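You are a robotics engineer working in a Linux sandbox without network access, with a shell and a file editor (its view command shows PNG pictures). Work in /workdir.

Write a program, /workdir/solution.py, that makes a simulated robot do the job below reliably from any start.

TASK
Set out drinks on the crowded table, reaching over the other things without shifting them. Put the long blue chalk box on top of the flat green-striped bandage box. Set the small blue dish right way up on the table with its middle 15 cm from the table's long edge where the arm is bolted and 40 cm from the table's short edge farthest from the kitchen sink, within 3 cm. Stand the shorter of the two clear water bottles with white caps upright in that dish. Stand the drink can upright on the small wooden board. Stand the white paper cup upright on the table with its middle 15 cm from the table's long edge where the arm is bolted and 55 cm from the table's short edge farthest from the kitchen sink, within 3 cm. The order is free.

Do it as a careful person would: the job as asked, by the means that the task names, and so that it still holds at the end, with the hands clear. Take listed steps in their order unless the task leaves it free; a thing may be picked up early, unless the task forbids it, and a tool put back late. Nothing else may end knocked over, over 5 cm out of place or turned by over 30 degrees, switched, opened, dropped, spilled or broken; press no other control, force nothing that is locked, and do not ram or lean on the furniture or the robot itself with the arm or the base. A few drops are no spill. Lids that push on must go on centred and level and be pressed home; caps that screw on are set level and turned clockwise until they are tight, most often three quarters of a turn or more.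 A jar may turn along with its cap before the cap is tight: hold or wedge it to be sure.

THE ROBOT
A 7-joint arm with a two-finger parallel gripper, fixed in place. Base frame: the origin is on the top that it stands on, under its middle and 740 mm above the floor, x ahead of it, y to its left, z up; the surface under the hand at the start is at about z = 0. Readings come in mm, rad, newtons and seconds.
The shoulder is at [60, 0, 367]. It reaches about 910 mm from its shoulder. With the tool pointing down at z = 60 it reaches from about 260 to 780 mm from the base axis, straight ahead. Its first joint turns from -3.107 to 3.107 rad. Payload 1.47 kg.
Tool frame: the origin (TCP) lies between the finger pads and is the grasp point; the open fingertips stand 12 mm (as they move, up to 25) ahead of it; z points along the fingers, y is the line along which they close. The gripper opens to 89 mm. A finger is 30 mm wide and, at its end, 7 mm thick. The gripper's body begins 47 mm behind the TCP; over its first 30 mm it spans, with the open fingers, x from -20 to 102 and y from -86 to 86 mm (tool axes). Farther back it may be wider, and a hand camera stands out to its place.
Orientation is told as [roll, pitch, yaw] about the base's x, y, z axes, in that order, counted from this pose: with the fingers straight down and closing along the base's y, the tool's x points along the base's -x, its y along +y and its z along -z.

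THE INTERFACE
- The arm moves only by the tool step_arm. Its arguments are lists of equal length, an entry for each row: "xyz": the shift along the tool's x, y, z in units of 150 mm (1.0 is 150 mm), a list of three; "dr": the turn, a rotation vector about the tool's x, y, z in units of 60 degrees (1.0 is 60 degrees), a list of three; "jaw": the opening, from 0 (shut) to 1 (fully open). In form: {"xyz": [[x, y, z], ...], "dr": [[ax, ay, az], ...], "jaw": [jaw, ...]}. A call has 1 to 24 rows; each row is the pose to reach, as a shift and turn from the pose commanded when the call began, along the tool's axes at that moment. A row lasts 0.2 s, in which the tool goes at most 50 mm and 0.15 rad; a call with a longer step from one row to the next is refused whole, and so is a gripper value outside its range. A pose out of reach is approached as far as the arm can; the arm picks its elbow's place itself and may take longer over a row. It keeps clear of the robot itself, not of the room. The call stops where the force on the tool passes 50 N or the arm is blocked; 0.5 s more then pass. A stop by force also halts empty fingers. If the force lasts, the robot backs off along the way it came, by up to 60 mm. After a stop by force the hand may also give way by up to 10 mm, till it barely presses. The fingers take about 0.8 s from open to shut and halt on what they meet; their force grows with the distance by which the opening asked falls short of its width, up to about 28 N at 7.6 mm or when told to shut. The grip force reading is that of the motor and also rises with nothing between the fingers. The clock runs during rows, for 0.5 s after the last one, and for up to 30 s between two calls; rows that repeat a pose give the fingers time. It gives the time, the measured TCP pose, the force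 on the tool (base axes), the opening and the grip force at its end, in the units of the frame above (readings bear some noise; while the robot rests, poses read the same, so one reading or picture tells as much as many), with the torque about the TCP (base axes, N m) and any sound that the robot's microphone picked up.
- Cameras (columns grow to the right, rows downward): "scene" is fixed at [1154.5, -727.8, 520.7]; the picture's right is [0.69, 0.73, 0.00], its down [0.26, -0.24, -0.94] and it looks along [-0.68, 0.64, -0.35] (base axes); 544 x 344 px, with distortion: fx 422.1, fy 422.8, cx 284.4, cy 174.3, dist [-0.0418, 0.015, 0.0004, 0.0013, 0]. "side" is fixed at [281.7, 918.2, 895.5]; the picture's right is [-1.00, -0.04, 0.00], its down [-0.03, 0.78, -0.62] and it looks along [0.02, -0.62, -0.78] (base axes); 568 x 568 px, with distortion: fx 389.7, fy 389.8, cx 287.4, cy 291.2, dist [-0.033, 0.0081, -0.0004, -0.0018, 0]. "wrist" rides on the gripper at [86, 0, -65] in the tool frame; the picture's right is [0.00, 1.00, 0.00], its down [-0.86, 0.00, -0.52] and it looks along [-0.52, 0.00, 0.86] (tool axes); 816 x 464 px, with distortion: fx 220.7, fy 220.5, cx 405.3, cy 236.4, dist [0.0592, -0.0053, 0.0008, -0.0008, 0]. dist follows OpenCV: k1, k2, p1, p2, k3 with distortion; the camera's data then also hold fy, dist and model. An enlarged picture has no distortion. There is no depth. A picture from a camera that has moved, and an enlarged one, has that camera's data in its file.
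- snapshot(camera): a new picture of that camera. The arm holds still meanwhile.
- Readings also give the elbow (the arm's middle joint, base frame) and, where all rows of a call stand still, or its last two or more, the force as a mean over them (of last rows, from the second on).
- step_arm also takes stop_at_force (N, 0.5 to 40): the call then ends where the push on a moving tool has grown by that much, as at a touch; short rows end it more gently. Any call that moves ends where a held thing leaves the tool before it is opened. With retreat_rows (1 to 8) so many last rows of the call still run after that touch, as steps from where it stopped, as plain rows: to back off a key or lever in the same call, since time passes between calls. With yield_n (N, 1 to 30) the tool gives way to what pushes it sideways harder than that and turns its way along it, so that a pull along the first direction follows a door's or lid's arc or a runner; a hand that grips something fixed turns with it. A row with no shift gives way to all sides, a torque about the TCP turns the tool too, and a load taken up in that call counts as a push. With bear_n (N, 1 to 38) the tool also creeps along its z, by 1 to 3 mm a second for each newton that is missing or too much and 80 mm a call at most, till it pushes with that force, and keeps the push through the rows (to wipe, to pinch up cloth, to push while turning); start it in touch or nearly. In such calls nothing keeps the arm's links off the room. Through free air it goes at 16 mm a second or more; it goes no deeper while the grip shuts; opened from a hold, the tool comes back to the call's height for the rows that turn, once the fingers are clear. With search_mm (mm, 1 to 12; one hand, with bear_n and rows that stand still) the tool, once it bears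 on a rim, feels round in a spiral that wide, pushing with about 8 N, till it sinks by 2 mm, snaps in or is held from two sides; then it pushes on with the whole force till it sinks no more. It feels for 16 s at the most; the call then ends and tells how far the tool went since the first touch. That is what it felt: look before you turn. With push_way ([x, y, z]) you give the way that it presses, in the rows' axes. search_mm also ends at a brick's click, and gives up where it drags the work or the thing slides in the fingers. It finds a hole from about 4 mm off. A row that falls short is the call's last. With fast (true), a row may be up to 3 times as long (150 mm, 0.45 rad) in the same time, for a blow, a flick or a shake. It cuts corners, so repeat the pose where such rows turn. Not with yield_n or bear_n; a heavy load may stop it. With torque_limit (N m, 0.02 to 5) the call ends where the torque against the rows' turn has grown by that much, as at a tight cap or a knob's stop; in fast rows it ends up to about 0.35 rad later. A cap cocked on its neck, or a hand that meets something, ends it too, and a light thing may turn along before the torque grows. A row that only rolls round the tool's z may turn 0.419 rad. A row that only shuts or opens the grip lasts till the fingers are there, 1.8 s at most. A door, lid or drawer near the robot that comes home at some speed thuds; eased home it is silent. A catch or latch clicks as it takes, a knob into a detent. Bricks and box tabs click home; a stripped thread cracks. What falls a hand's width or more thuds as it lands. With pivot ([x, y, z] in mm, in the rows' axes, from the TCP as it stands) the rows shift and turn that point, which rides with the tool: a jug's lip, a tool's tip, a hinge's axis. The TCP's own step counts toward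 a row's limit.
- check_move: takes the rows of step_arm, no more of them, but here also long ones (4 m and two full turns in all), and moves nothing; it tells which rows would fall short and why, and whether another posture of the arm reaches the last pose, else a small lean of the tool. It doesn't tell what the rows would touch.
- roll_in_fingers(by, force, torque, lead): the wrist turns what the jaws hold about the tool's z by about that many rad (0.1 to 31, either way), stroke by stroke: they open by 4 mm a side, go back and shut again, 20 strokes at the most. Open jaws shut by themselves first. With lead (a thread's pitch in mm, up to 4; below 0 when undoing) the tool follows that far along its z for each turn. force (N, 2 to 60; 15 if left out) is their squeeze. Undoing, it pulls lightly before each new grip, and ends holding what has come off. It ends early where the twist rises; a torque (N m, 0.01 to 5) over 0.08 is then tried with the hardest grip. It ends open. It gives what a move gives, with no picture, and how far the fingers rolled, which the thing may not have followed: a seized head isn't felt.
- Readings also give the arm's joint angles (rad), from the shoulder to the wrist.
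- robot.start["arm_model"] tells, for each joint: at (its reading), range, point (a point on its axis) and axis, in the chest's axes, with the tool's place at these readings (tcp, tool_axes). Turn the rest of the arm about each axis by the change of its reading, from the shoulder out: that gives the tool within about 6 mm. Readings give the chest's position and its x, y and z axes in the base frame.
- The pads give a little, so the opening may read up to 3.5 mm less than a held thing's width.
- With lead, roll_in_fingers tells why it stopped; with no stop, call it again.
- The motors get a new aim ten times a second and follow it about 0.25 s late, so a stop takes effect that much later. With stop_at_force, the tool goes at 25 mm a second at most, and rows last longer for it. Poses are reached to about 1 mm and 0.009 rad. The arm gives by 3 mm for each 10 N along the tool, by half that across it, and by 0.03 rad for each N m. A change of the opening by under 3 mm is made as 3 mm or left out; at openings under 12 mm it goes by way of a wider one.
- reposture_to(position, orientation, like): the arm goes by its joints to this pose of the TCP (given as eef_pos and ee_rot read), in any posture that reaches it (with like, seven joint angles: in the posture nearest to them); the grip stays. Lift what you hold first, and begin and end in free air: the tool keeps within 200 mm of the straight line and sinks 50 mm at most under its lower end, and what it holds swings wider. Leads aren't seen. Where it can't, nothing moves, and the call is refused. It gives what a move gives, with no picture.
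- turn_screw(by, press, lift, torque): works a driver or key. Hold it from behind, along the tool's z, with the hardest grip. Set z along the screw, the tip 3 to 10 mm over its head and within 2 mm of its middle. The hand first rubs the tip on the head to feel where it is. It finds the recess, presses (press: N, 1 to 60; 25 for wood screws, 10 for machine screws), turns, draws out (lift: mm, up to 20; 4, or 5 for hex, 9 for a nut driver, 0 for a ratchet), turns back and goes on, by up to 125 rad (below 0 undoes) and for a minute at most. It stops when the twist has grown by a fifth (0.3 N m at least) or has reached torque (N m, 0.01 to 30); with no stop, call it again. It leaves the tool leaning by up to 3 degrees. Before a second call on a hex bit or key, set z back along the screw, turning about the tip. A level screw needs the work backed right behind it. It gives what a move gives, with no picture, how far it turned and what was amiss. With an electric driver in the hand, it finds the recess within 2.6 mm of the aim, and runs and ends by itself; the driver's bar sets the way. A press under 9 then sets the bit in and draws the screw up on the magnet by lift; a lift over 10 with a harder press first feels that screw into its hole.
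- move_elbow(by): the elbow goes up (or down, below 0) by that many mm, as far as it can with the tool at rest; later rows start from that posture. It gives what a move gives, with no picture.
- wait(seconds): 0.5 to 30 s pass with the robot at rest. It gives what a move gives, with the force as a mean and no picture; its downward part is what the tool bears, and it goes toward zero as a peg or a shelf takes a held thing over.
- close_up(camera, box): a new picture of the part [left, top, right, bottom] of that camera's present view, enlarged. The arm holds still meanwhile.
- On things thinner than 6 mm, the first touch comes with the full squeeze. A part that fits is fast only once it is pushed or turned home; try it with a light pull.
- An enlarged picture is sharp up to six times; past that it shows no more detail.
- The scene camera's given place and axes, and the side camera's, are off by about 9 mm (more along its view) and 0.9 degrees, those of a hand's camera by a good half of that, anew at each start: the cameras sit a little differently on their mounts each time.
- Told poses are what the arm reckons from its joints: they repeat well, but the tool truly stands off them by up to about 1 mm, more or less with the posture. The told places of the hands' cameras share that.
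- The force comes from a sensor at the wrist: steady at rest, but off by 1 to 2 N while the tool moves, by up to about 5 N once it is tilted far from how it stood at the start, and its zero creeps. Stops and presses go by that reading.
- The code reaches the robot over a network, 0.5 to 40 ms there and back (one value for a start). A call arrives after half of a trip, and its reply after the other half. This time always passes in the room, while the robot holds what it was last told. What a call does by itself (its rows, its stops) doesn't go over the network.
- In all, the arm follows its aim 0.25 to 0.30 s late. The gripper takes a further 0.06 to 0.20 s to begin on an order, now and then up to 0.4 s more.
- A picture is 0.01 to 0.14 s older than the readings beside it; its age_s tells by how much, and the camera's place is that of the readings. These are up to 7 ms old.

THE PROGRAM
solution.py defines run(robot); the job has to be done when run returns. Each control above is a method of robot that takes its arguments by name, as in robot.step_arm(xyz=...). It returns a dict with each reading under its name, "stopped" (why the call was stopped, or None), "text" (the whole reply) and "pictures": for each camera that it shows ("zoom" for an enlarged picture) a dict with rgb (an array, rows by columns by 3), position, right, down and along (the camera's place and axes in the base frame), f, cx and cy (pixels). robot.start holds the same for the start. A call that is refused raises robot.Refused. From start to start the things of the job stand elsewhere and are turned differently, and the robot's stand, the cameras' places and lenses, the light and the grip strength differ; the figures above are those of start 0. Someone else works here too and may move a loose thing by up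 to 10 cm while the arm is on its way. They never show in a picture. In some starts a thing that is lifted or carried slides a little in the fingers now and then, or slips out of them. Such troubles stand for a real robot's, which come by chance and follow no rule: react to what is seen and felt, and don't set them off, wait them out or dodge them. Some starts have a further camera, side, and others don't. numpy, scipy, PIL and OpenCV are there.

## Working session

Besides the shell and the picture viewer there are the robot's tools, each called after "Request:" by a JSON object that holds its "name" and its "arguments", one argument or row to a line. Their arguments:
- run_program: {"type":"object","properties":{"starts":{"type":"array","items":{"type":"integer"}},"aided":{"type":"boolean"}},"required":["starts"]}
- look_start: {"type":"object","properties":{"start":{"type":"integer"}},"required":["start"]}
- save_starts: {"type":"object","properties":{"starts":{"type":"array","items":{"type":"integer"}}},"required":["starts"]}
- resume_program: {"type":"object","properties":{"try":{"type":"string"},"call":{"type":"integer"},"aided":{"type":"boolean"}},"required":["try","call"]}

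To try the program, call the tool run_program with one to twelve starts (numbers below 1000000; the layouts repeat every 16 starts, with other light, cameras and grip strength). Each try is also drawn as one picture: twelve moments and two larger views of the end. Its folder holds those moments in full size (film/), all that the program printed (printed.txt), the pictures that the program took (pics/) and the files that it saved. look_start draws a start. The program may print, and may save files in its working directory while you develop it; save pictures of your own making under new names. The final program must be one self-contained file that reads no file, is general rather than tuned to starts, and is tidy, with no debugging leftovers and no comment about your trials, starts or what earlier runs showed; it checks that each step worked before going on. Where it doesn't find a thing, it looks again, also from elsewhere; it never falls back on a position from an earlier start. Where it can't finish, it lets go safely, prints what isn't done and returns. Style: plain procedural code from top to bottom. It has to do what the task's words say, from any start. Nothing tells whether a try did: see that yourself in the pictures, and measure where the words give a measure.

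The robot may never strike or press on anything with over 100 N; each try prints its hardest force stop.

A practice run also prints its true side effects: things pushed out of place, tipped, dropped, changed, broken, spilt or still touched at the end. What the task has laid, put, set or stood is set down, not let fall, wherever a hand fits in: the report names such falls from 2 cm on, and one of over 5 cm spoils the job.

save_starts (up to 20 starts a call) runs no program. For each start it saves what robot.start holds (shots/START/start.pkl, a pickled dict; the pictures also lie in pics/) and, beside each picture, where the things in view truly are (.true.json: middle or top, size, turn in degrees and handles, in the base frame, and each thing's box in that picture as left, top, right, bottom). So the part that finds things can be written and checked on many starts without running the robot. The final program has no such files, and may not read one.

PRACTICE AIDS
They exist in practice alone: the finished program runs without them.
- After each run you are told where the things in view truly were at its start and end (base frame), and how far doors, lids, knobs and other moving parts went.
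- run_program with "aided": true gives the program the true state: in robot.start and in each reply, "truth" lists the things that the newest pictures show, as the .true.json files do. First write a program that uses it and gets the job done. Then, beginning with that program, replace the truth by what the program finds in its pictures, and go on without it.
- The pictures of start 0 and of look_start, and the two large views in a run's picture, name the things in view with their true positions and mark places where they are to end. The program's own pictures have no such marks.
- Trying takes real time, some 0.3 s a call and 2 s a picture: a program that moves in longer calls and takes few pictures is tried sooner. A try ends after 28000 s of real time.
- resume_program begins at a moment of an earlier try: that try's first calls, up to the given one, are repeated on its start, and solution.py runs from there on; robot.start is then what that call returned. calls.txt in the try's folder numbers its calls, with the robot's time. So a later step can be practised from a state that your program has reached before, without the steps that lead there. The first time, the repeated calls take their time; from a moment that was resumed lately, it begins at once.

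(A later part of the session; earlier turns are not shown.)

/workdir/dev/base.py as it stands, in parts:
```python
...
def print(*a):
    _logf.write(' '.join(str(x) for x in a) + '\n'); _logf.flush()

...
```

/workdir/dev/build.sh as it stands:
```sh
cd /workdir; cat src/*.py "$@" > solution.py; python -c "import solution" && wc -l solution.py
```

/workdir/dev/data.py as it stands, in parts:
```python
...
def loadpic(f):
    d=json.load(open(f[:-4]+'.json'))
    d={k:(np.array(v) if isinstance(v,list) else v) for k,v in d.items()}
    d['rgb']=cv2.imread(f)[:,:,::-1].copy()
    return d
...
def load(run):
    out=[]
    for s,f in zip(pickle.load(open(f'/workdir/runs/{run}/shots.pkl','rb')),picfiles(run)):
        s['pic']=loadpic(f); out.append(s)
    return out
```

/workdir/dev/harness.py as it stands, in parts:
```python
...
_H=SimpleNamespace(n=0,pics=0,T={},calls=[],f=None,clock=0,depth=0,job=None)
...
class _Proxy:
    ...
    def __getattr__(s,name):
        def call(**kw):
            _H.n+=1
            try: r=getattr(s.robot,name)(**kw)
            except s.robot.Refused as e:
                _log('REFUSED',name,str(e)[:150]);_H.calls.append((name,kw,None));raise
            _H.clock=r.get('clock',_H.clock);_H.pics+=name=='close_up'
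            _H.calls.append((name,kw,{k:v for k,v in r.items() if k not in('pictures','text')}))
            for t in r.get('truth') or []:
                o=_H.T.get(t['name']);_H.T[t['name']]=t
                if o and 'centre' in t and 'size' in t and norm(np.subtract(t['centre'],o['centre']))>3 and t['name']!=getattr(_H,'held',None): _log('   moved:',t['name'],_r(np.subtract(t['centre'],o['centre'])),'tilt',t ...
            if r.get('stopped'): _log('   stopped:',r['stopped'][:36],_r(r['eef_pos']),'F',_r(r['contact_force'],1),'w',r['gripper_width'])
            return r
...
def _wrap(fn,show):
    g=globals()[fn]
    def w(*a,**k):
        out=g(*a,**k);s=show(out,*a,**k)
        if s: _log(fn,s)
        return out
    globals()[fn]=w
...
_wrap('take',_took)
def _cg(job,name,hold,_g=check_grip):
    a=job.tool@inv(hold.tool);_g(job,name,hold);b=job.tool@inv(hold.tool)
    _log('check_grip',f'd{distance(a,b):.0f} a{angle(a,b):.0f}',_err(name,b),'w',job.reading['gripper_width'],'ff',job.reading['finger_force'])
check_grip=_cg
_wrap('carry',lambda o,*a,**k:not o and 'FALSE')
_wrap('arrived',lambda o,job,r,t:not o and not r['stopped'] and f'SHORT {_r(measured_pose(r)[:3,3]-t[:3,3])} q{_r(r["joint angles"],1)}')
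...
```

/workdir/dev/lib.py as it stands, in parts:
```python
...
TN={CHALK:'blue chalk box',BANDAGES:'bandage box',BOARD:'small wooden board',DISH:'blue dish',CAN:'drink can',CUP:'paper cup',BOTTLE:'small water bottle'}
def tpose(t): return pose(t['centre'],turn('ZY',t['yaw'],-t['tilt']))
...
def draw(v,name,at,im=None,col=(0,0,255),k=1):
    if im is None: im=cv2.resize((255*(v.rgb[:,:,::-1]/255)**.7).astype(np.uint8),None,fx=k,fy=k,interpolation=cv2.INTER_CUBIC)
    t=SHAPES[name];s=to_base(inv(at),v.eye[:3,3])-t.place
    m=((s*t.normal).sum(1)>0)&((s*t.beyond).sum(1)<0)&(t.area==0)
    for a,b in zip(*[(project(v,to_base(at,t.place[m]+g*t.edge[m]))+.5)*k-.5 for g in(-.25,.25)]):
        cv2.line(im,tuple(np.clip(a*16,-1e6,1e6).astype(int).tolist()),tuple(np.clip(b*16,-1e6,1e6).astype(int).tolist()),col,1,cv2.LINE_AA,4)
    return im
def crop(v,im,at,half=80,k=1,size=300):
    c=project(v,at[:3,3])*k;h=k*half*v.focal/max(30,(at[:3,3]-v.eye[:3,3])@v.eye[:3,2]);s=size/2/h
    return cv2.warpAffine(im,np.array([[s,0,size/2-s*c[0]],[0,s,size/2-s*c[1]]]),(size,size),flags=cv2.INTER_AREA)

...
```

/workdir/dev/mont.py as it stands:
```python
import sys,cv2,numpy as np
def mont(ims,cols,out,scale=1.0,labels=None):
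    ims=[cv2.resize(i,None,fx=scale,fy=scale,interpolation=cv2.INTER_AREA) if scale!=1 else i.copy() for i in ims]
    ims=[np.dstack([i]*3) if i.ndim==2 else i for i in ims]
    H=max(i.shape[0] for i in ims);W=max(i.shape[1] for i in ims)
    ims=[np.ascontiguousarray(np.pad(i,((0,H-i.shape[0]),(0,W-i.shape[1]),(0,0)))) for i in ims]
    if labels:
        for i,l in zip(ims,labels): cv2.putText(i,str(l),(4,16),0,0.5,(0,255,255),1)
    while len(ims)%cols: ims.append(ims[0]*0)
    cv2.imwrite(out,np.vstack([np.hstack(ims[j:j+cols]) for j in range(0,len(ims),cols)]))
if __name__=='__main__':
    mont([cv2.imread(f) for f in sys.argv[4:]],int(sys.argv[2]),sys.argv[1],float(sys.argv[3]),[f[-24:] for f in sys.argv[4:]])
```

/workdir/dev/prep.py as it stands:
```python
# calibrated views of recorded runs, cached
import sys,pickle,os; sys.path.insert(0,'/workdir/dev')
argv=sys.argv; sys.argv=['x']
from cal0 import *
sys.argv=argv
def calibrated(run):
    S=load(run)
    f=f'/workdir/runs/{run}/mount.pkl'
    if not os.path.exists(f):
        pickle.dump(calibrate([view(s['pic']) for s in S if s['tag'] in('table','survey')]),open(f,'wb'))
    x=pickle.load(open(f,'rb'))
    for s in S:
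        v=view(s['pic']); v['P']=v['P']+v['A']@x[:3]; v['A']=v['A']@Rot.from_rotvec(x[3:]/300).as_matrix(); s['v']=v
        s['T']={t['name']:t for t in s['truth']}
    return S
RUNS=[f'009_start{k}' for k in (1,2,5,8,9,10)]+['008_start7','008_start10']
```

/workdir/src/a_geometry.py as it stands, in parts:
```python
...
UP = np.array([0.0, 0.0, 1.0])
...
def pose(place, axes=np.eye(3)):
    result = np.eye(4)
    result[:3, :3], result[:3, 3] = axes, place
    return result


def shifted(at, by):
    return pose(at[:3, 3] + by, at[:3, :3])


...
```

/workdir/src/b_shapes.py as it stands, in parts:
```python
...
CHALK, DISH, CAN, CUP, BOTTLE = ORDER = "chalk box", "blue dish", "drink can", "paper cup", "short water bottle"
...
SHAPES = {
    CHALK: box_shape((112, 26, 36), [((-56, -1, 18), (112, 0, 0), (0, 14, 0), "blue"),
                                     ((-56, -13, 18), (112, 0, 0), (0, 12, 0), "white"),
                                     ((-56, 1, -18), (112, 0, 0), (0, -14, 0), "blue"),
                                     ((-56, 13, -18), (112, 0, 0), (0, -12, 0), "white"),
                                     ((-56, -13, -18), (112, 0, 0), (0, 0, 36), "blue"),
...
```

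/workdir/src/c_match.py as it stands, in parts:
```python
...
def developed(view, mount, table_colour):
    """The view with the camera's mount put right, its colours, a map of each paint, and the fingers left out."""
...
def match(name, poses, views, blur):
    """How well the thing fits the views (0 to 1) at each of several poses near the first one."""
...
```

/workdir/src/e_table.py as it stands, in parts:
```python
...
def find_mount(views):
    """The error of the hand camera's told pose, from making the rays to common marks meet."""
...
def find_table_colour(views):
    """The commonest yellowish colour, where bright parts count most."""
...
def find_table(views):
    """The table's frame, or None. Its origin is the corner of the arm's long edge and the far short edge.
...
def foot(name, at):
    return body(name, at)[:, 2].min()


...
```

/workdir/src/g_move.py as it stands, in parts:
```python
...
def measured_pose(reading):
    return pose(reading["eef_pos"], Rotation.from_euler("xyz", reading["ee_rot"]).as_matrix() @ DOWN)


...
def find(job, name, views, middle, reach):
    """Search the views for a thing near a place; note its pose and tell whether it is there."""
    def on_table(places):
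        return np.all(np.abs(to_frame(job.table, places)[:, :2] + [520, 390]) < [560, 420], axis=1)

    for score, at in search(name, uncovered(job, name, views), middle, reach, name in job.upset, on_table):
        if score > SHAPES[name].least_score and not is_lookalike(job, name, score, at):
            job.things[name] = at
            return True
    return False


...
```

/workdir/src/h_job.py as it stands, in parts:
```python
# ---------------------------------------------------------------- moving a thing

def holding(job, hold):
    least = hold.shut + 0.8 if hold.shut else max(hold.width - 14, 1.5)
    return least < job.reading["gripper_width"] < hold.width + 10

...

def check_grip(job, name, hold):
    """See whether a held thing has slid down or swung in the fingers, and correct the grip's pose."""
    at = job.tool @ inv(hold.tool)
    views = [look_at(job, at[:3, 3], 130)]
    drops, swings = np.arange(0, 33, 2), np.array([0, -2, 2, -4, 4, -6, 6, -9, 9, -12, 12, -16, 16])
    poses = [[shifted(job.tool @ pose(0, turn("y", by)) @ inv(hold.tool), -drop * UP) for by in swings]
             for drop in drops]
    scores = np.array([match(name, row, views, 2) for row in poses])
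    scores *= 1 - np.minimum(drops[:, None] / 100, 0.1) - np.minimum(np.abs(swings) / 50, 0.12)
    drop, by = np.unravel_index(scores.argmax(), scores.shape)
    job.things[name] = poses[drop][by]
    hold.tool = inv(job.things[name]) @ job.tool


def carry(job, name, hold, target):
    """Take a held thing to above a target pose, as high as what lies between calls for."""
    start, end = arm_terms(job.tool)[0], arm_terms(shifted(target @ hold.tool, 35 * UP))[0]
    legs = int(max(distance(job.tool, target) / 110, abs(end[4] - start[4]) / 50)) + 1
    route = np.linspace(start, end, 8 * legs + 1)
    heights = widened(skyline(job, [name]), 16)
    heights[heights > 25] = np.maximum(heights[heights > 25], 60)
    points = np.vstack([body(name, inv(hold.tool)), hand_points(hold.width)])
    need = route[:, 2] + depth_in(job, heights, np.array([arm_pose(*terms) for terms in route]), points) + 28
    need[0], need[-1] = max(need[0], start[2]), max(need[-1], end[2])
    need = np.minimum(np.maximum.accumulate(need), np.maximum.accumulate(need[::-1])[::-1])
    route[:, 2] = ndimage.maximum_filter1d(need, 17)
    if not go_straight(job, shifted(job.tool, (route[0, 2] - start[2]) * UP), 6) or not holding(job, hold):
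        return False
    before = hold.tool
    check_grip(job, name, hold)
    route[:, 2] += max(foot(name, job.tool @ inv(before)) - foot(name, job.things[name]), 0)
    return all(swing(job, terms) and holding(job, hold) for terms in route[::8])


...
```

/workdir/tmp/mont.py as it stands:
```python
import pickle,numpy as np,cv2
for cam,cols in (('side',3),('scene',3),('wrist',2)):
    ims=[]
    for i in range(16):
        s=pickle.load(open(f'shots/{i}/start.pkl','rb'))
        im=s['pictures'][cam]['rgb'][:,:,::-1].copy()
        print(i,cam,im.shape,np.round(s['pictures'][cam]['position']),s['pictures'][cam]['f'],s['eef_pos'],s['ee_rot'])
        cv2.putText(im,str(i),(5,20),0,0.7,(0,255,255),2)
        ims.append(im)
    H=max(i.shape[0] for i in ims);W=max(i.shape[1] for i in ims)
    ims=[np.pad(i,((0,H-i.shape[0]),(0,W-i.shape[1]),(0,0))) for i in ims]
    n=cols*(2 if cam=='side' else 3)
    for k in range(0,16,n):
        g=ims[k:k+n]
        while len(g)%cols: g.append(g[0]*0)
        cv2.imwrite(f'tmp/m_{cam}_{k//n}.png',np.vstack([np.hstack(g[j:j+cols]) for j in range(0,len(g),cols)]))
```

```bash
cd /workdir && sed -i "s/if o and 'centre' in t and 'size' in t and/if o and 'centre' in t and 'size' in t and t['name'] not in('green cup','small water bottle cap') and/" dev/harness.py && sed -i "s/^_wrap('clutter_heights'.*/_wrap('clutter_heights',lambda o,job,v:_pk.dump(dict(clutter=o,mount=job.mount,table=job.table,table_colour=job.table_colour,things=dict(job.things)),open('job.pkl','wb')))/" dev/harness.py && grep -v "moved: green\|bottle cap\|work_on" runs/012_start9/log.txt | cut -c4-130 | head -70; ls runs/012_start9 runs/012_start9/pics | head -14
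```

```text
 p3     9s find_table_colour [0.01,-0.32,4.92]
 p3     9s find_table [-118.7,796.9,0.0] 89.8
 p12   41s find_mount [-4.0,-2.1,0.8]
 p12   41s find_table [-124.5,804.5,0.0] 90.0
 p12   41s search chalk box r620 0.51 [224,470,43] t15 err[-1.7,0.7,-0.4] T16 | 0.35 d59
 p12   41s search drink can r620 0.44 [241,182,50] t0 err[-0.9,1.4,-2.6] T0
 p12   41s search paper cup r620 0.57 [623,444,80] t0 err[-2.5,1.1,0.1] T0
 p12   41s search short water bottle r620 0.62 [311,777,62] t0 err[-1.4,1.3,-0.6] T0
 p12   41s search tall water bottle r620 0.49 [436,765,99] t0
 p12   41s search blue dish r620 0.81 [215,560,22] t0 err[-2.8,1.7,-2.2] T0
 p12   41s search bandage box r620 0.74 [213,717,28] t0 err[-2.7,-0.8,-2.6] T0
 p12   41s search wooden board r620 0.50 [220,498,5] t0 err[-1.9,0.5,-0.6] T0 | 0.34 d39
 p15   76s search bandage box r140 0.69 [213,717,29] t0 err[-2.6,-1.4,-2.2] T0
 p18   84s search chalk box r140 0.55 [225,469,42] t16 err[-1.4,0.5,-0.8] T16 | 0.41 d48
 p18   84s plan chalk box cost 2.4 [491,70,54,27,16,7] w26/54
 p19   90s still_there chalk box True 0.64 d0.3
 p20   95s still_there chalk box True 0.54 d1.4
 p20   97s take chalk box True w26.0 ff21.5 q[0.6,0.8,0.7,2.4,0.6,-0.4,-1.1]
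 p21  101s check_grip d0 a0 [225,469,117] t16 err[-0.4,0.5,-1.2] T15 w 26.0 ff 22.1
 p22  108s check_grip d0 a0 [213,717,111] t0 err[-0.6,0.6,-2.1] T1 w 26.0 ff 21.9
 p23  109s still_there bandage box True 0.59 d2.0
 p23  116s    stopped: stopped in row 24: the force on the  [213,714,71] F [-0.3,-0.3,1.0] w 26.0
 p23  117s set_down True [730,78,71,12,0,0] dz0.2 F[-0.6,-0.1,0.8] q[1.4,1.1,0.0,1.1,-0.0,0.7,0.0]
 p26  130s search chalk box r140 0.58 [213,717,57] t0 err[-1.5,0.6,-1.8] T0
 p29  138s search blue dish r140 0.82 [216,559,23] t0 err[-2.4,0.1,-1.2] T0
 p29  138s plan blue dish cost 1.2 [532,74,42,17,90,0] w7/30
 p30  145s still_there blue dish True 0.68 d1.7
 p31  150s still_there blue dish True 0.65 d0.6
 p31  151s take blue dish True w8.0 ff21.9 q[1.3,0.7,0.0,2.2,-0.0,-0.0,-1.6]
 p32  155s check_grip d6 a0 [216,559,75] t0 err[-0.4,0.1,-3.0] T6 w 7.2 ff 21.4
 p33  160s check_grip d0 a0 [25,404,48] t0 err[-0.5,-0.5,-3.0] T6 w 7.2 ff 22.0
 p33  166s    stopped: stopped in row 18: the force on the  [30,358,39] F [-0.3,0.1,-0.1] w 7.2
 p33  167s set_down True [359,95,39,17,90,0] dz0.0 F[-0.2,0.1,0.0] q[1.7,0.5,0.0,2.8,0.0,-0.4,-1.6]
 p36  180s search blue dish r140 0.79 [25,396,11] t0 err[-1.8,0.3,-1.8] T0
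 p39  190s search wooden board r140 0.62 [220,498,6] t0 err[-1.6,0.2,0.4] T0
 p42  198s search drink can r140 0.38 [240,181,53] t0 err[-1.9,0.1,-0.4] T0
 p42  198s plan drink can cost 0.4 [255,45,77,-6,0,0] w53/80
 p43  204s still_there drink can True 0.41 d1.9
 p44  209s still_there drink can True 0.36 d2.3
 p44  210s take drink can True w52.8 ff22.0 q[0.8,0.1,0.0,2.9,-0.0,0.3,0.0]
 p45  213s check_grip d2 a0 [240,181,79] t0 err[0.1,-0.9,-2.0] T0 w 52.8 ff 22.0
 p46  219s check_grip d6 a0 [220,498,94] t0 err[-0.6,0.2,-2.1] T0 w 52.4 ff 21.0
 p47  220s still_there wooden board True 0.63 d1.3
 p47  226s    stopped: stopped in row 18: the force on the  [220,497,93] F [-0.1,0.1,-1.8] w 52.4
 p47  227s set_down True [522,72,93,-6,0,0] dz-3.5 F[-0.1,0.1,-1.9] q[1.3,0.6,-0.0,1.9,-0.0,0.7,0.0]
 p50  241s search drink can r140 0.38 [219,499,63] t0 err[-1.6,0.7,-1.1] T0
 p53  253s search paper cup r140 0.63 [623,444,79] t0 err[-3.0,0.7,-1.4] T0
 p53  253s plan paper cup cost 4.4 [717,38,101,10,-151,6] w69/89
 p54  261s still_there paper cup True 0.48 d1.8
 p55  266s still_there paper cup True 0.50 d3.0
 p55  268s take paper cup True w67.6 ff3.5 q[0.6,1.0,0.0,1.2,0.1,0.8,2.5]
 p56  271s check_grip d2 a0 [623,444,125] t0 err[-1.0,-1.3,0.5] T0 w 68.0 ff 4.4
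 p57  282s check_grip d1 a2 [26,271,97] t2 err[-5.4,0.7,-2.0] T7 w 67.6 ff 4.3
 p57  290s    stopped: stopped in row 24: the force on the  [25,272,60] F [0.0,-0.3,0.5] w 67.6
 p57  291s set_down True [274,97,60,-10,0,0] dz0.8 F[0.0,-0.2,0.6] q[1.5,0.2,0.2,2.8,-0.1,0.3,0.1]
 p60  303s search paper cup r140 0.38 [30,272,35] t0 err[-1.4,-0.0,-0.2] T0
 p63  310s search blue dish r140 0.79 [25,396,11] t0 err[-2.0,0.4,-1.7] T0
 p66  323s search short water bottle r140 0.53 [310,776,62] t0 err[-2.1,0.2,-1.3] T0
 p66  323s plan short water bottle cost 0.8 [812,72,123,36,0,0] w30/58
 p67  328s still_there short water bottle True 0.51 d1.3
 p68  334s still_there short water bottle True 0.50 d0.8
 p68  335s take short water bottle True w30.0 ff21.9 q[1.3,1.2,-0.0,1.1,-0.0,0.3,0.0]
 p69  340s check_grip d28 a2 [311,778,138] t2 err[-1.4,1.2,-26.6] T1 w 30.0 ff 22.0
 p70  349s check_grip d14 a2 [25,402,101] t4 err[-0.5,3.6,-40.6] T1 w 30.0 ff 21.4
 p71  350s still_there blue dish True 0.72 d0.1
 p71  367s    stopped: stopped in row 4: the force on the t [25,395,131] F [-0.1,0.3,-0.1] w 30.0
 p71  368s set_down True [397,95,131,32,0,0] dz-37.3 F[-0.1,0.5,0.1] q[1.6,0.2,0.1,2.9,0.0,-0.5,-0.0]
 p74  379s search short water bottle r140 0.44 [25,390,66] t0 err[-1.3,0.2,-1.4] T0
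 p77  387s search short water bottle r140 0.44 [25,390,66] t0 err[-1.2,0.1,-1.3] T0
 p80  394s search blue dish r140 0.77 [25,396,11] t0 err[-1.8,-0.1,-1.9] T0
runs/012_start9:
calls.pkl
calls.txt
clutter.npy
film
film.png
log.txt
pics
printed.txt
solution.py

runs/012_start9/pics:
000_scene.json
000_scene.png
```

```bash
cd /workdir && cat dev/data.py | head -30; cat >> dev/lib.py <<'E'

import pickle,os,json
from data import loadpic,picfiles
def shots_of(run):
    """undeveloped pictures of a new-format run, 1-based like the log"""
    start,calls=pickle.load(open(f'/workdir/runs/{run}/calls.pkl','rb'))
    files=sorted(glob.glob(f'/workdir/runs/{run}/pics/*zoom*.png'));T={};out=[None];last=start
    for name,kw,r in calls:
        if r is None: continue
        T={**T,**{t['name']:t for t in r.get('truth') or []}}
        if name=='close_up':
            p=loadpic(files[len(out)-1]);rgb=p['rgb']
            out.append(SimpleNamespace(rgb=rgb,told_eye=pose(p['position'],Rotation.from_matrix(np.c_[p['right'],p['down'],p['along']]).as_matrix()),focal=np.float32(p['f']),middle=np.float32([p['cx'],p['cy']]),tool=measured_pose(last),opening=last['gripper_width'],clear=np.pad(np.ones_like(rgb[3:-3,3:-3,0]),3),T=T,tag=kw.get('_tag'),n=len(out)))
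        elif 'eef_pos' in r: last=r
    return out
def run_of(run):
    S=shots_of(run);f=f'/workdir/runs/{run}/job.pkl'
    if not os.path.exists(f):
        c=find_table_colour(S[1:4]);m=find_mount([developed(s,np.eye(4),c) for s in S[1:13]])
        pickle.dump(dict(table_colour=c,mount=m,table=find_table([developed(s,m,c) for s in S[1:13]])),open(f,'wb'))
    job=SimpleNamespace(**pickle.load(open(f,'rb')));job.S=S
    job.V=lambda *ks:[developed(S[k],job.mount,job.table_colour) for k in ks]
    return job
E
python - <<'E'
s=open('/workdir/dev/harness.py').read()
s=s.replace("            _H.calls.append((name,kw,{k:v","            if name=='close_up': kw=dict(kw,_tag=[(f.f_code.co_name,f.f_locals.get('name')) for f,_ in _tb.walk_stack(None) if f.f_code.co_name in('locate','still_there','check_grip','follow_base','survey','take','deliver')][:2])\n            _H.calls.append((name,kw,{k:v",1)
s=s.replace("_tb.walk_stack(None)","_tb.walk_stack(__import__('sys')._getframe())")
open('/workdir/dev/harness.py','w').write(s)
E
ls runs/012_start0/pics | sed -n 7,10p
cat > tmp/t7.py <<'E'
exec(open('/workdir/dev/lib.py').read())
out=[]
for run in ('012_start0','012_start9'):
    job=run_of(run)
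    for name,ks in ((CAN,(40,41,42,43,44,48,50)),(CUP,(58,59,60,54,55,56,57))):
        for v in job.V(*ks):
            at=pose(v.T[TN[name]]['centre']);out.append(crop(v,draw(v,name,at),at,70,1,220))
mont(out,7,'/workdir/tmp/a.png')
E
python tmp/t7.py
```

```text
import pickle,json,cv2,glob,numpy as np,sys,os
sys.path.insert(0,'/workdir/dev')
from mont import mont
def loadpic(f):
    d=json.load(open(f[:-4]+'.json'))
    d={k:(np.array(v) if isinstance(v,list) else v) for k,v in d.items()}
    d['rgb']=cv2.imread(f)[:,:,::-1].copy()
    return d
def picfiles(run):
    fs=[f for f in glob.glob(f"/workdir/runs/{run}/pics/*.png") if not os.path.basename(f).startswith('000_')]
    return sorted(fs,key=lambda f:int(os.path.basename(f).split('_')[0]))
def load(run):
    out=[]
    for s,f in zip(pickle.load(open(f'/workdir/runs/{run}/shots.pkl','rb')),picfiles(run)):
        s['pic']=loadpic(f); out.append(s)
    return out
003_zoom.json
003_zoom.png
007_zoom.json
007_zoom.png
```

View /workdir/tmp/a.png

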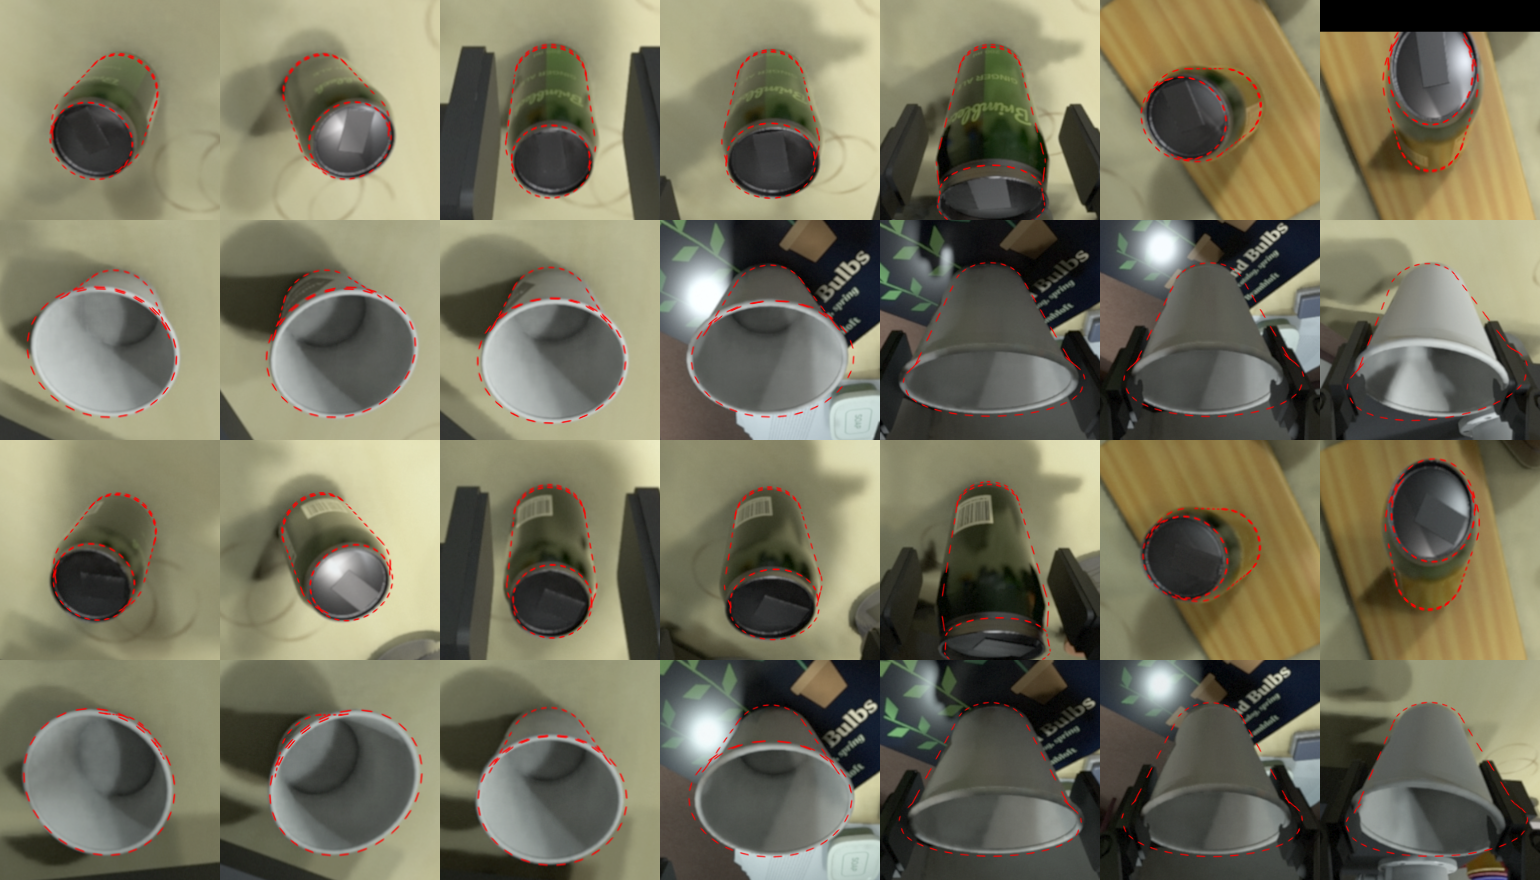

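```bash
cd /workdir && cat > tmp/t7.py <<'E'
exec(open('/workdir/dev/lib.py').read())
out=[]
for run in ('012_start0','012_start9'):
    job=run_of(run)
    for name,ks in ((BOTTLE,(68,69,70)),(CHALK,(21,22)),(DISH,(32,33))):
        for v in job.V(*ks):
            t=v.T[TN[name]];at=tpose(t) if name==CHALK else pose(t['centre']);out.append(crop(v,draw(v,name,at),at,90,1,220))
            print(name[:6],v.n,match(name,[shifted(at,-d*UP) for d in range(-4,30,4)],[v],2).round(2))
mont(out,7,'/workdir/tmp/a.png')
E
python tmp/t7.py
```

```text
short  68 [0.35 0.35 0.35 0.37 0.34 0.29 0.26 0.25 0.24]
short  69 [0.35 0.37 0.39 0.32 0.31 0.28 0.24 0.21 0.2 ]
short  70 [0.32 0.31 0.35 0.34 0.29 0.23 0.23 0.25 0.24]
chalk  21 [0.57 0.56 0.53 0.47 0.42 0.38 0.34 0.31 0.28]
chalk  22 [0.48 0.49 0.43 0.32 0.27 0.23 0.21 0.23 0.24]
blue d 32 [0.34 0.52 0.4  0.18 0.16 0.2  0.18 0.19 0.18]
blue d 33 [0.3  0.25 0.33 0.47 0.21 0.12 0.08 0.24 0.21]
short  68 [0.37 0.42 0.46 0.45 0.41 0.39 0.38 0.36 0.34]
short  69 [0.23 0.26 0.29 0.31 0.31 0.3  0.31 0.32 0.33]
short  70 [0.24 0.26 0.28 0.31 0.31 0.29 0.28 0.28 0.28]
chalk  21 [0.27 0.28 0.39 0.47 0.49 0.47 0.43 0.41 0.4 ]
chalk  22 [0.32 0.37 0.42 0.44 0.42 0.38 0.35 0.36 0.37]
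blue d 32 [0.29 0.45 0.59 0.37 0.2  0.18 0.24 0.25 0.22]
blue d 33 [0.32 0.51 0.6  0.34 0.18 0.16 0.24 0.14 0.1 ]
```

View /workdir/tmp/a.png

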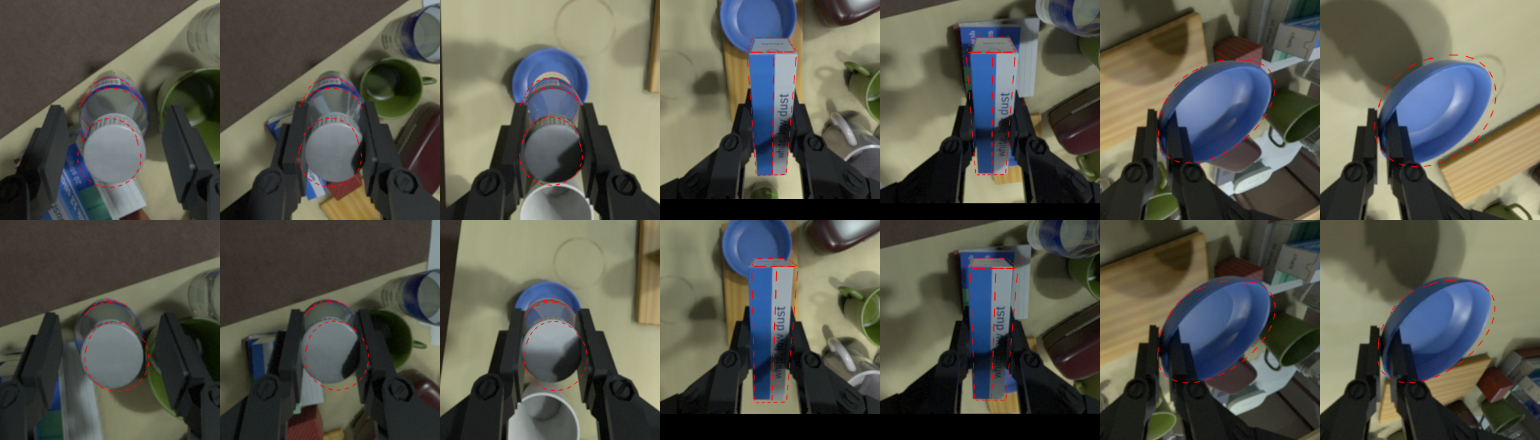

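```bash
cd /workdir && python - <<'E'
s=open('src/h_job.py').read()
a=s.index('def check_grip');b=s.index('def carry(')
s=s[:a]+s[b:]
s=s.replace('''    before = hold.tool
    check_grip(job, name, hold)
    route[:, 2] += max(foot(name, job.tool @ inv(before)) - foot(name, job.things[name]), 0)
''','')
s=s.replace("        check_grip(job, name, hold)\n","")
s=s.replace("points) + 28\n","points) + CLEARANCE\n").replace("shifted(target @ hold.tool, 35 * UP)","shifted(target @ hold.tool, CLEARANCE * UP)")
s=s.replace("# ---------------------------------------------------------------- moving a thing\n","# ---------------------------------------------------------------- moving a thing\n\nCLEARANCE = 35                      # under a carried thing; more than it can slide down in the fingers\n\n")
open('src/h_job.py','w').write(s)
s=open('src/g_move.py').read()
s=s.replace('''        if score > SHAPES[name].least_score and not''','''        expected = norm(at[:3, 3] - middle) < 12
        if score > SHAPES[name].least_score * (0.7 if expected else 1) and not''')
open('src/g_move.py','w').write(s)
s=open('dev/harness.py').read()
a=s.index('def _cg(');b=s.index("_wrap('carry'")
open('dev/harness.py','w').write(s[:a]+s[b:])
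E
sh dev/build.sh dev/harness.py
```

```text
1215 solution.py
```

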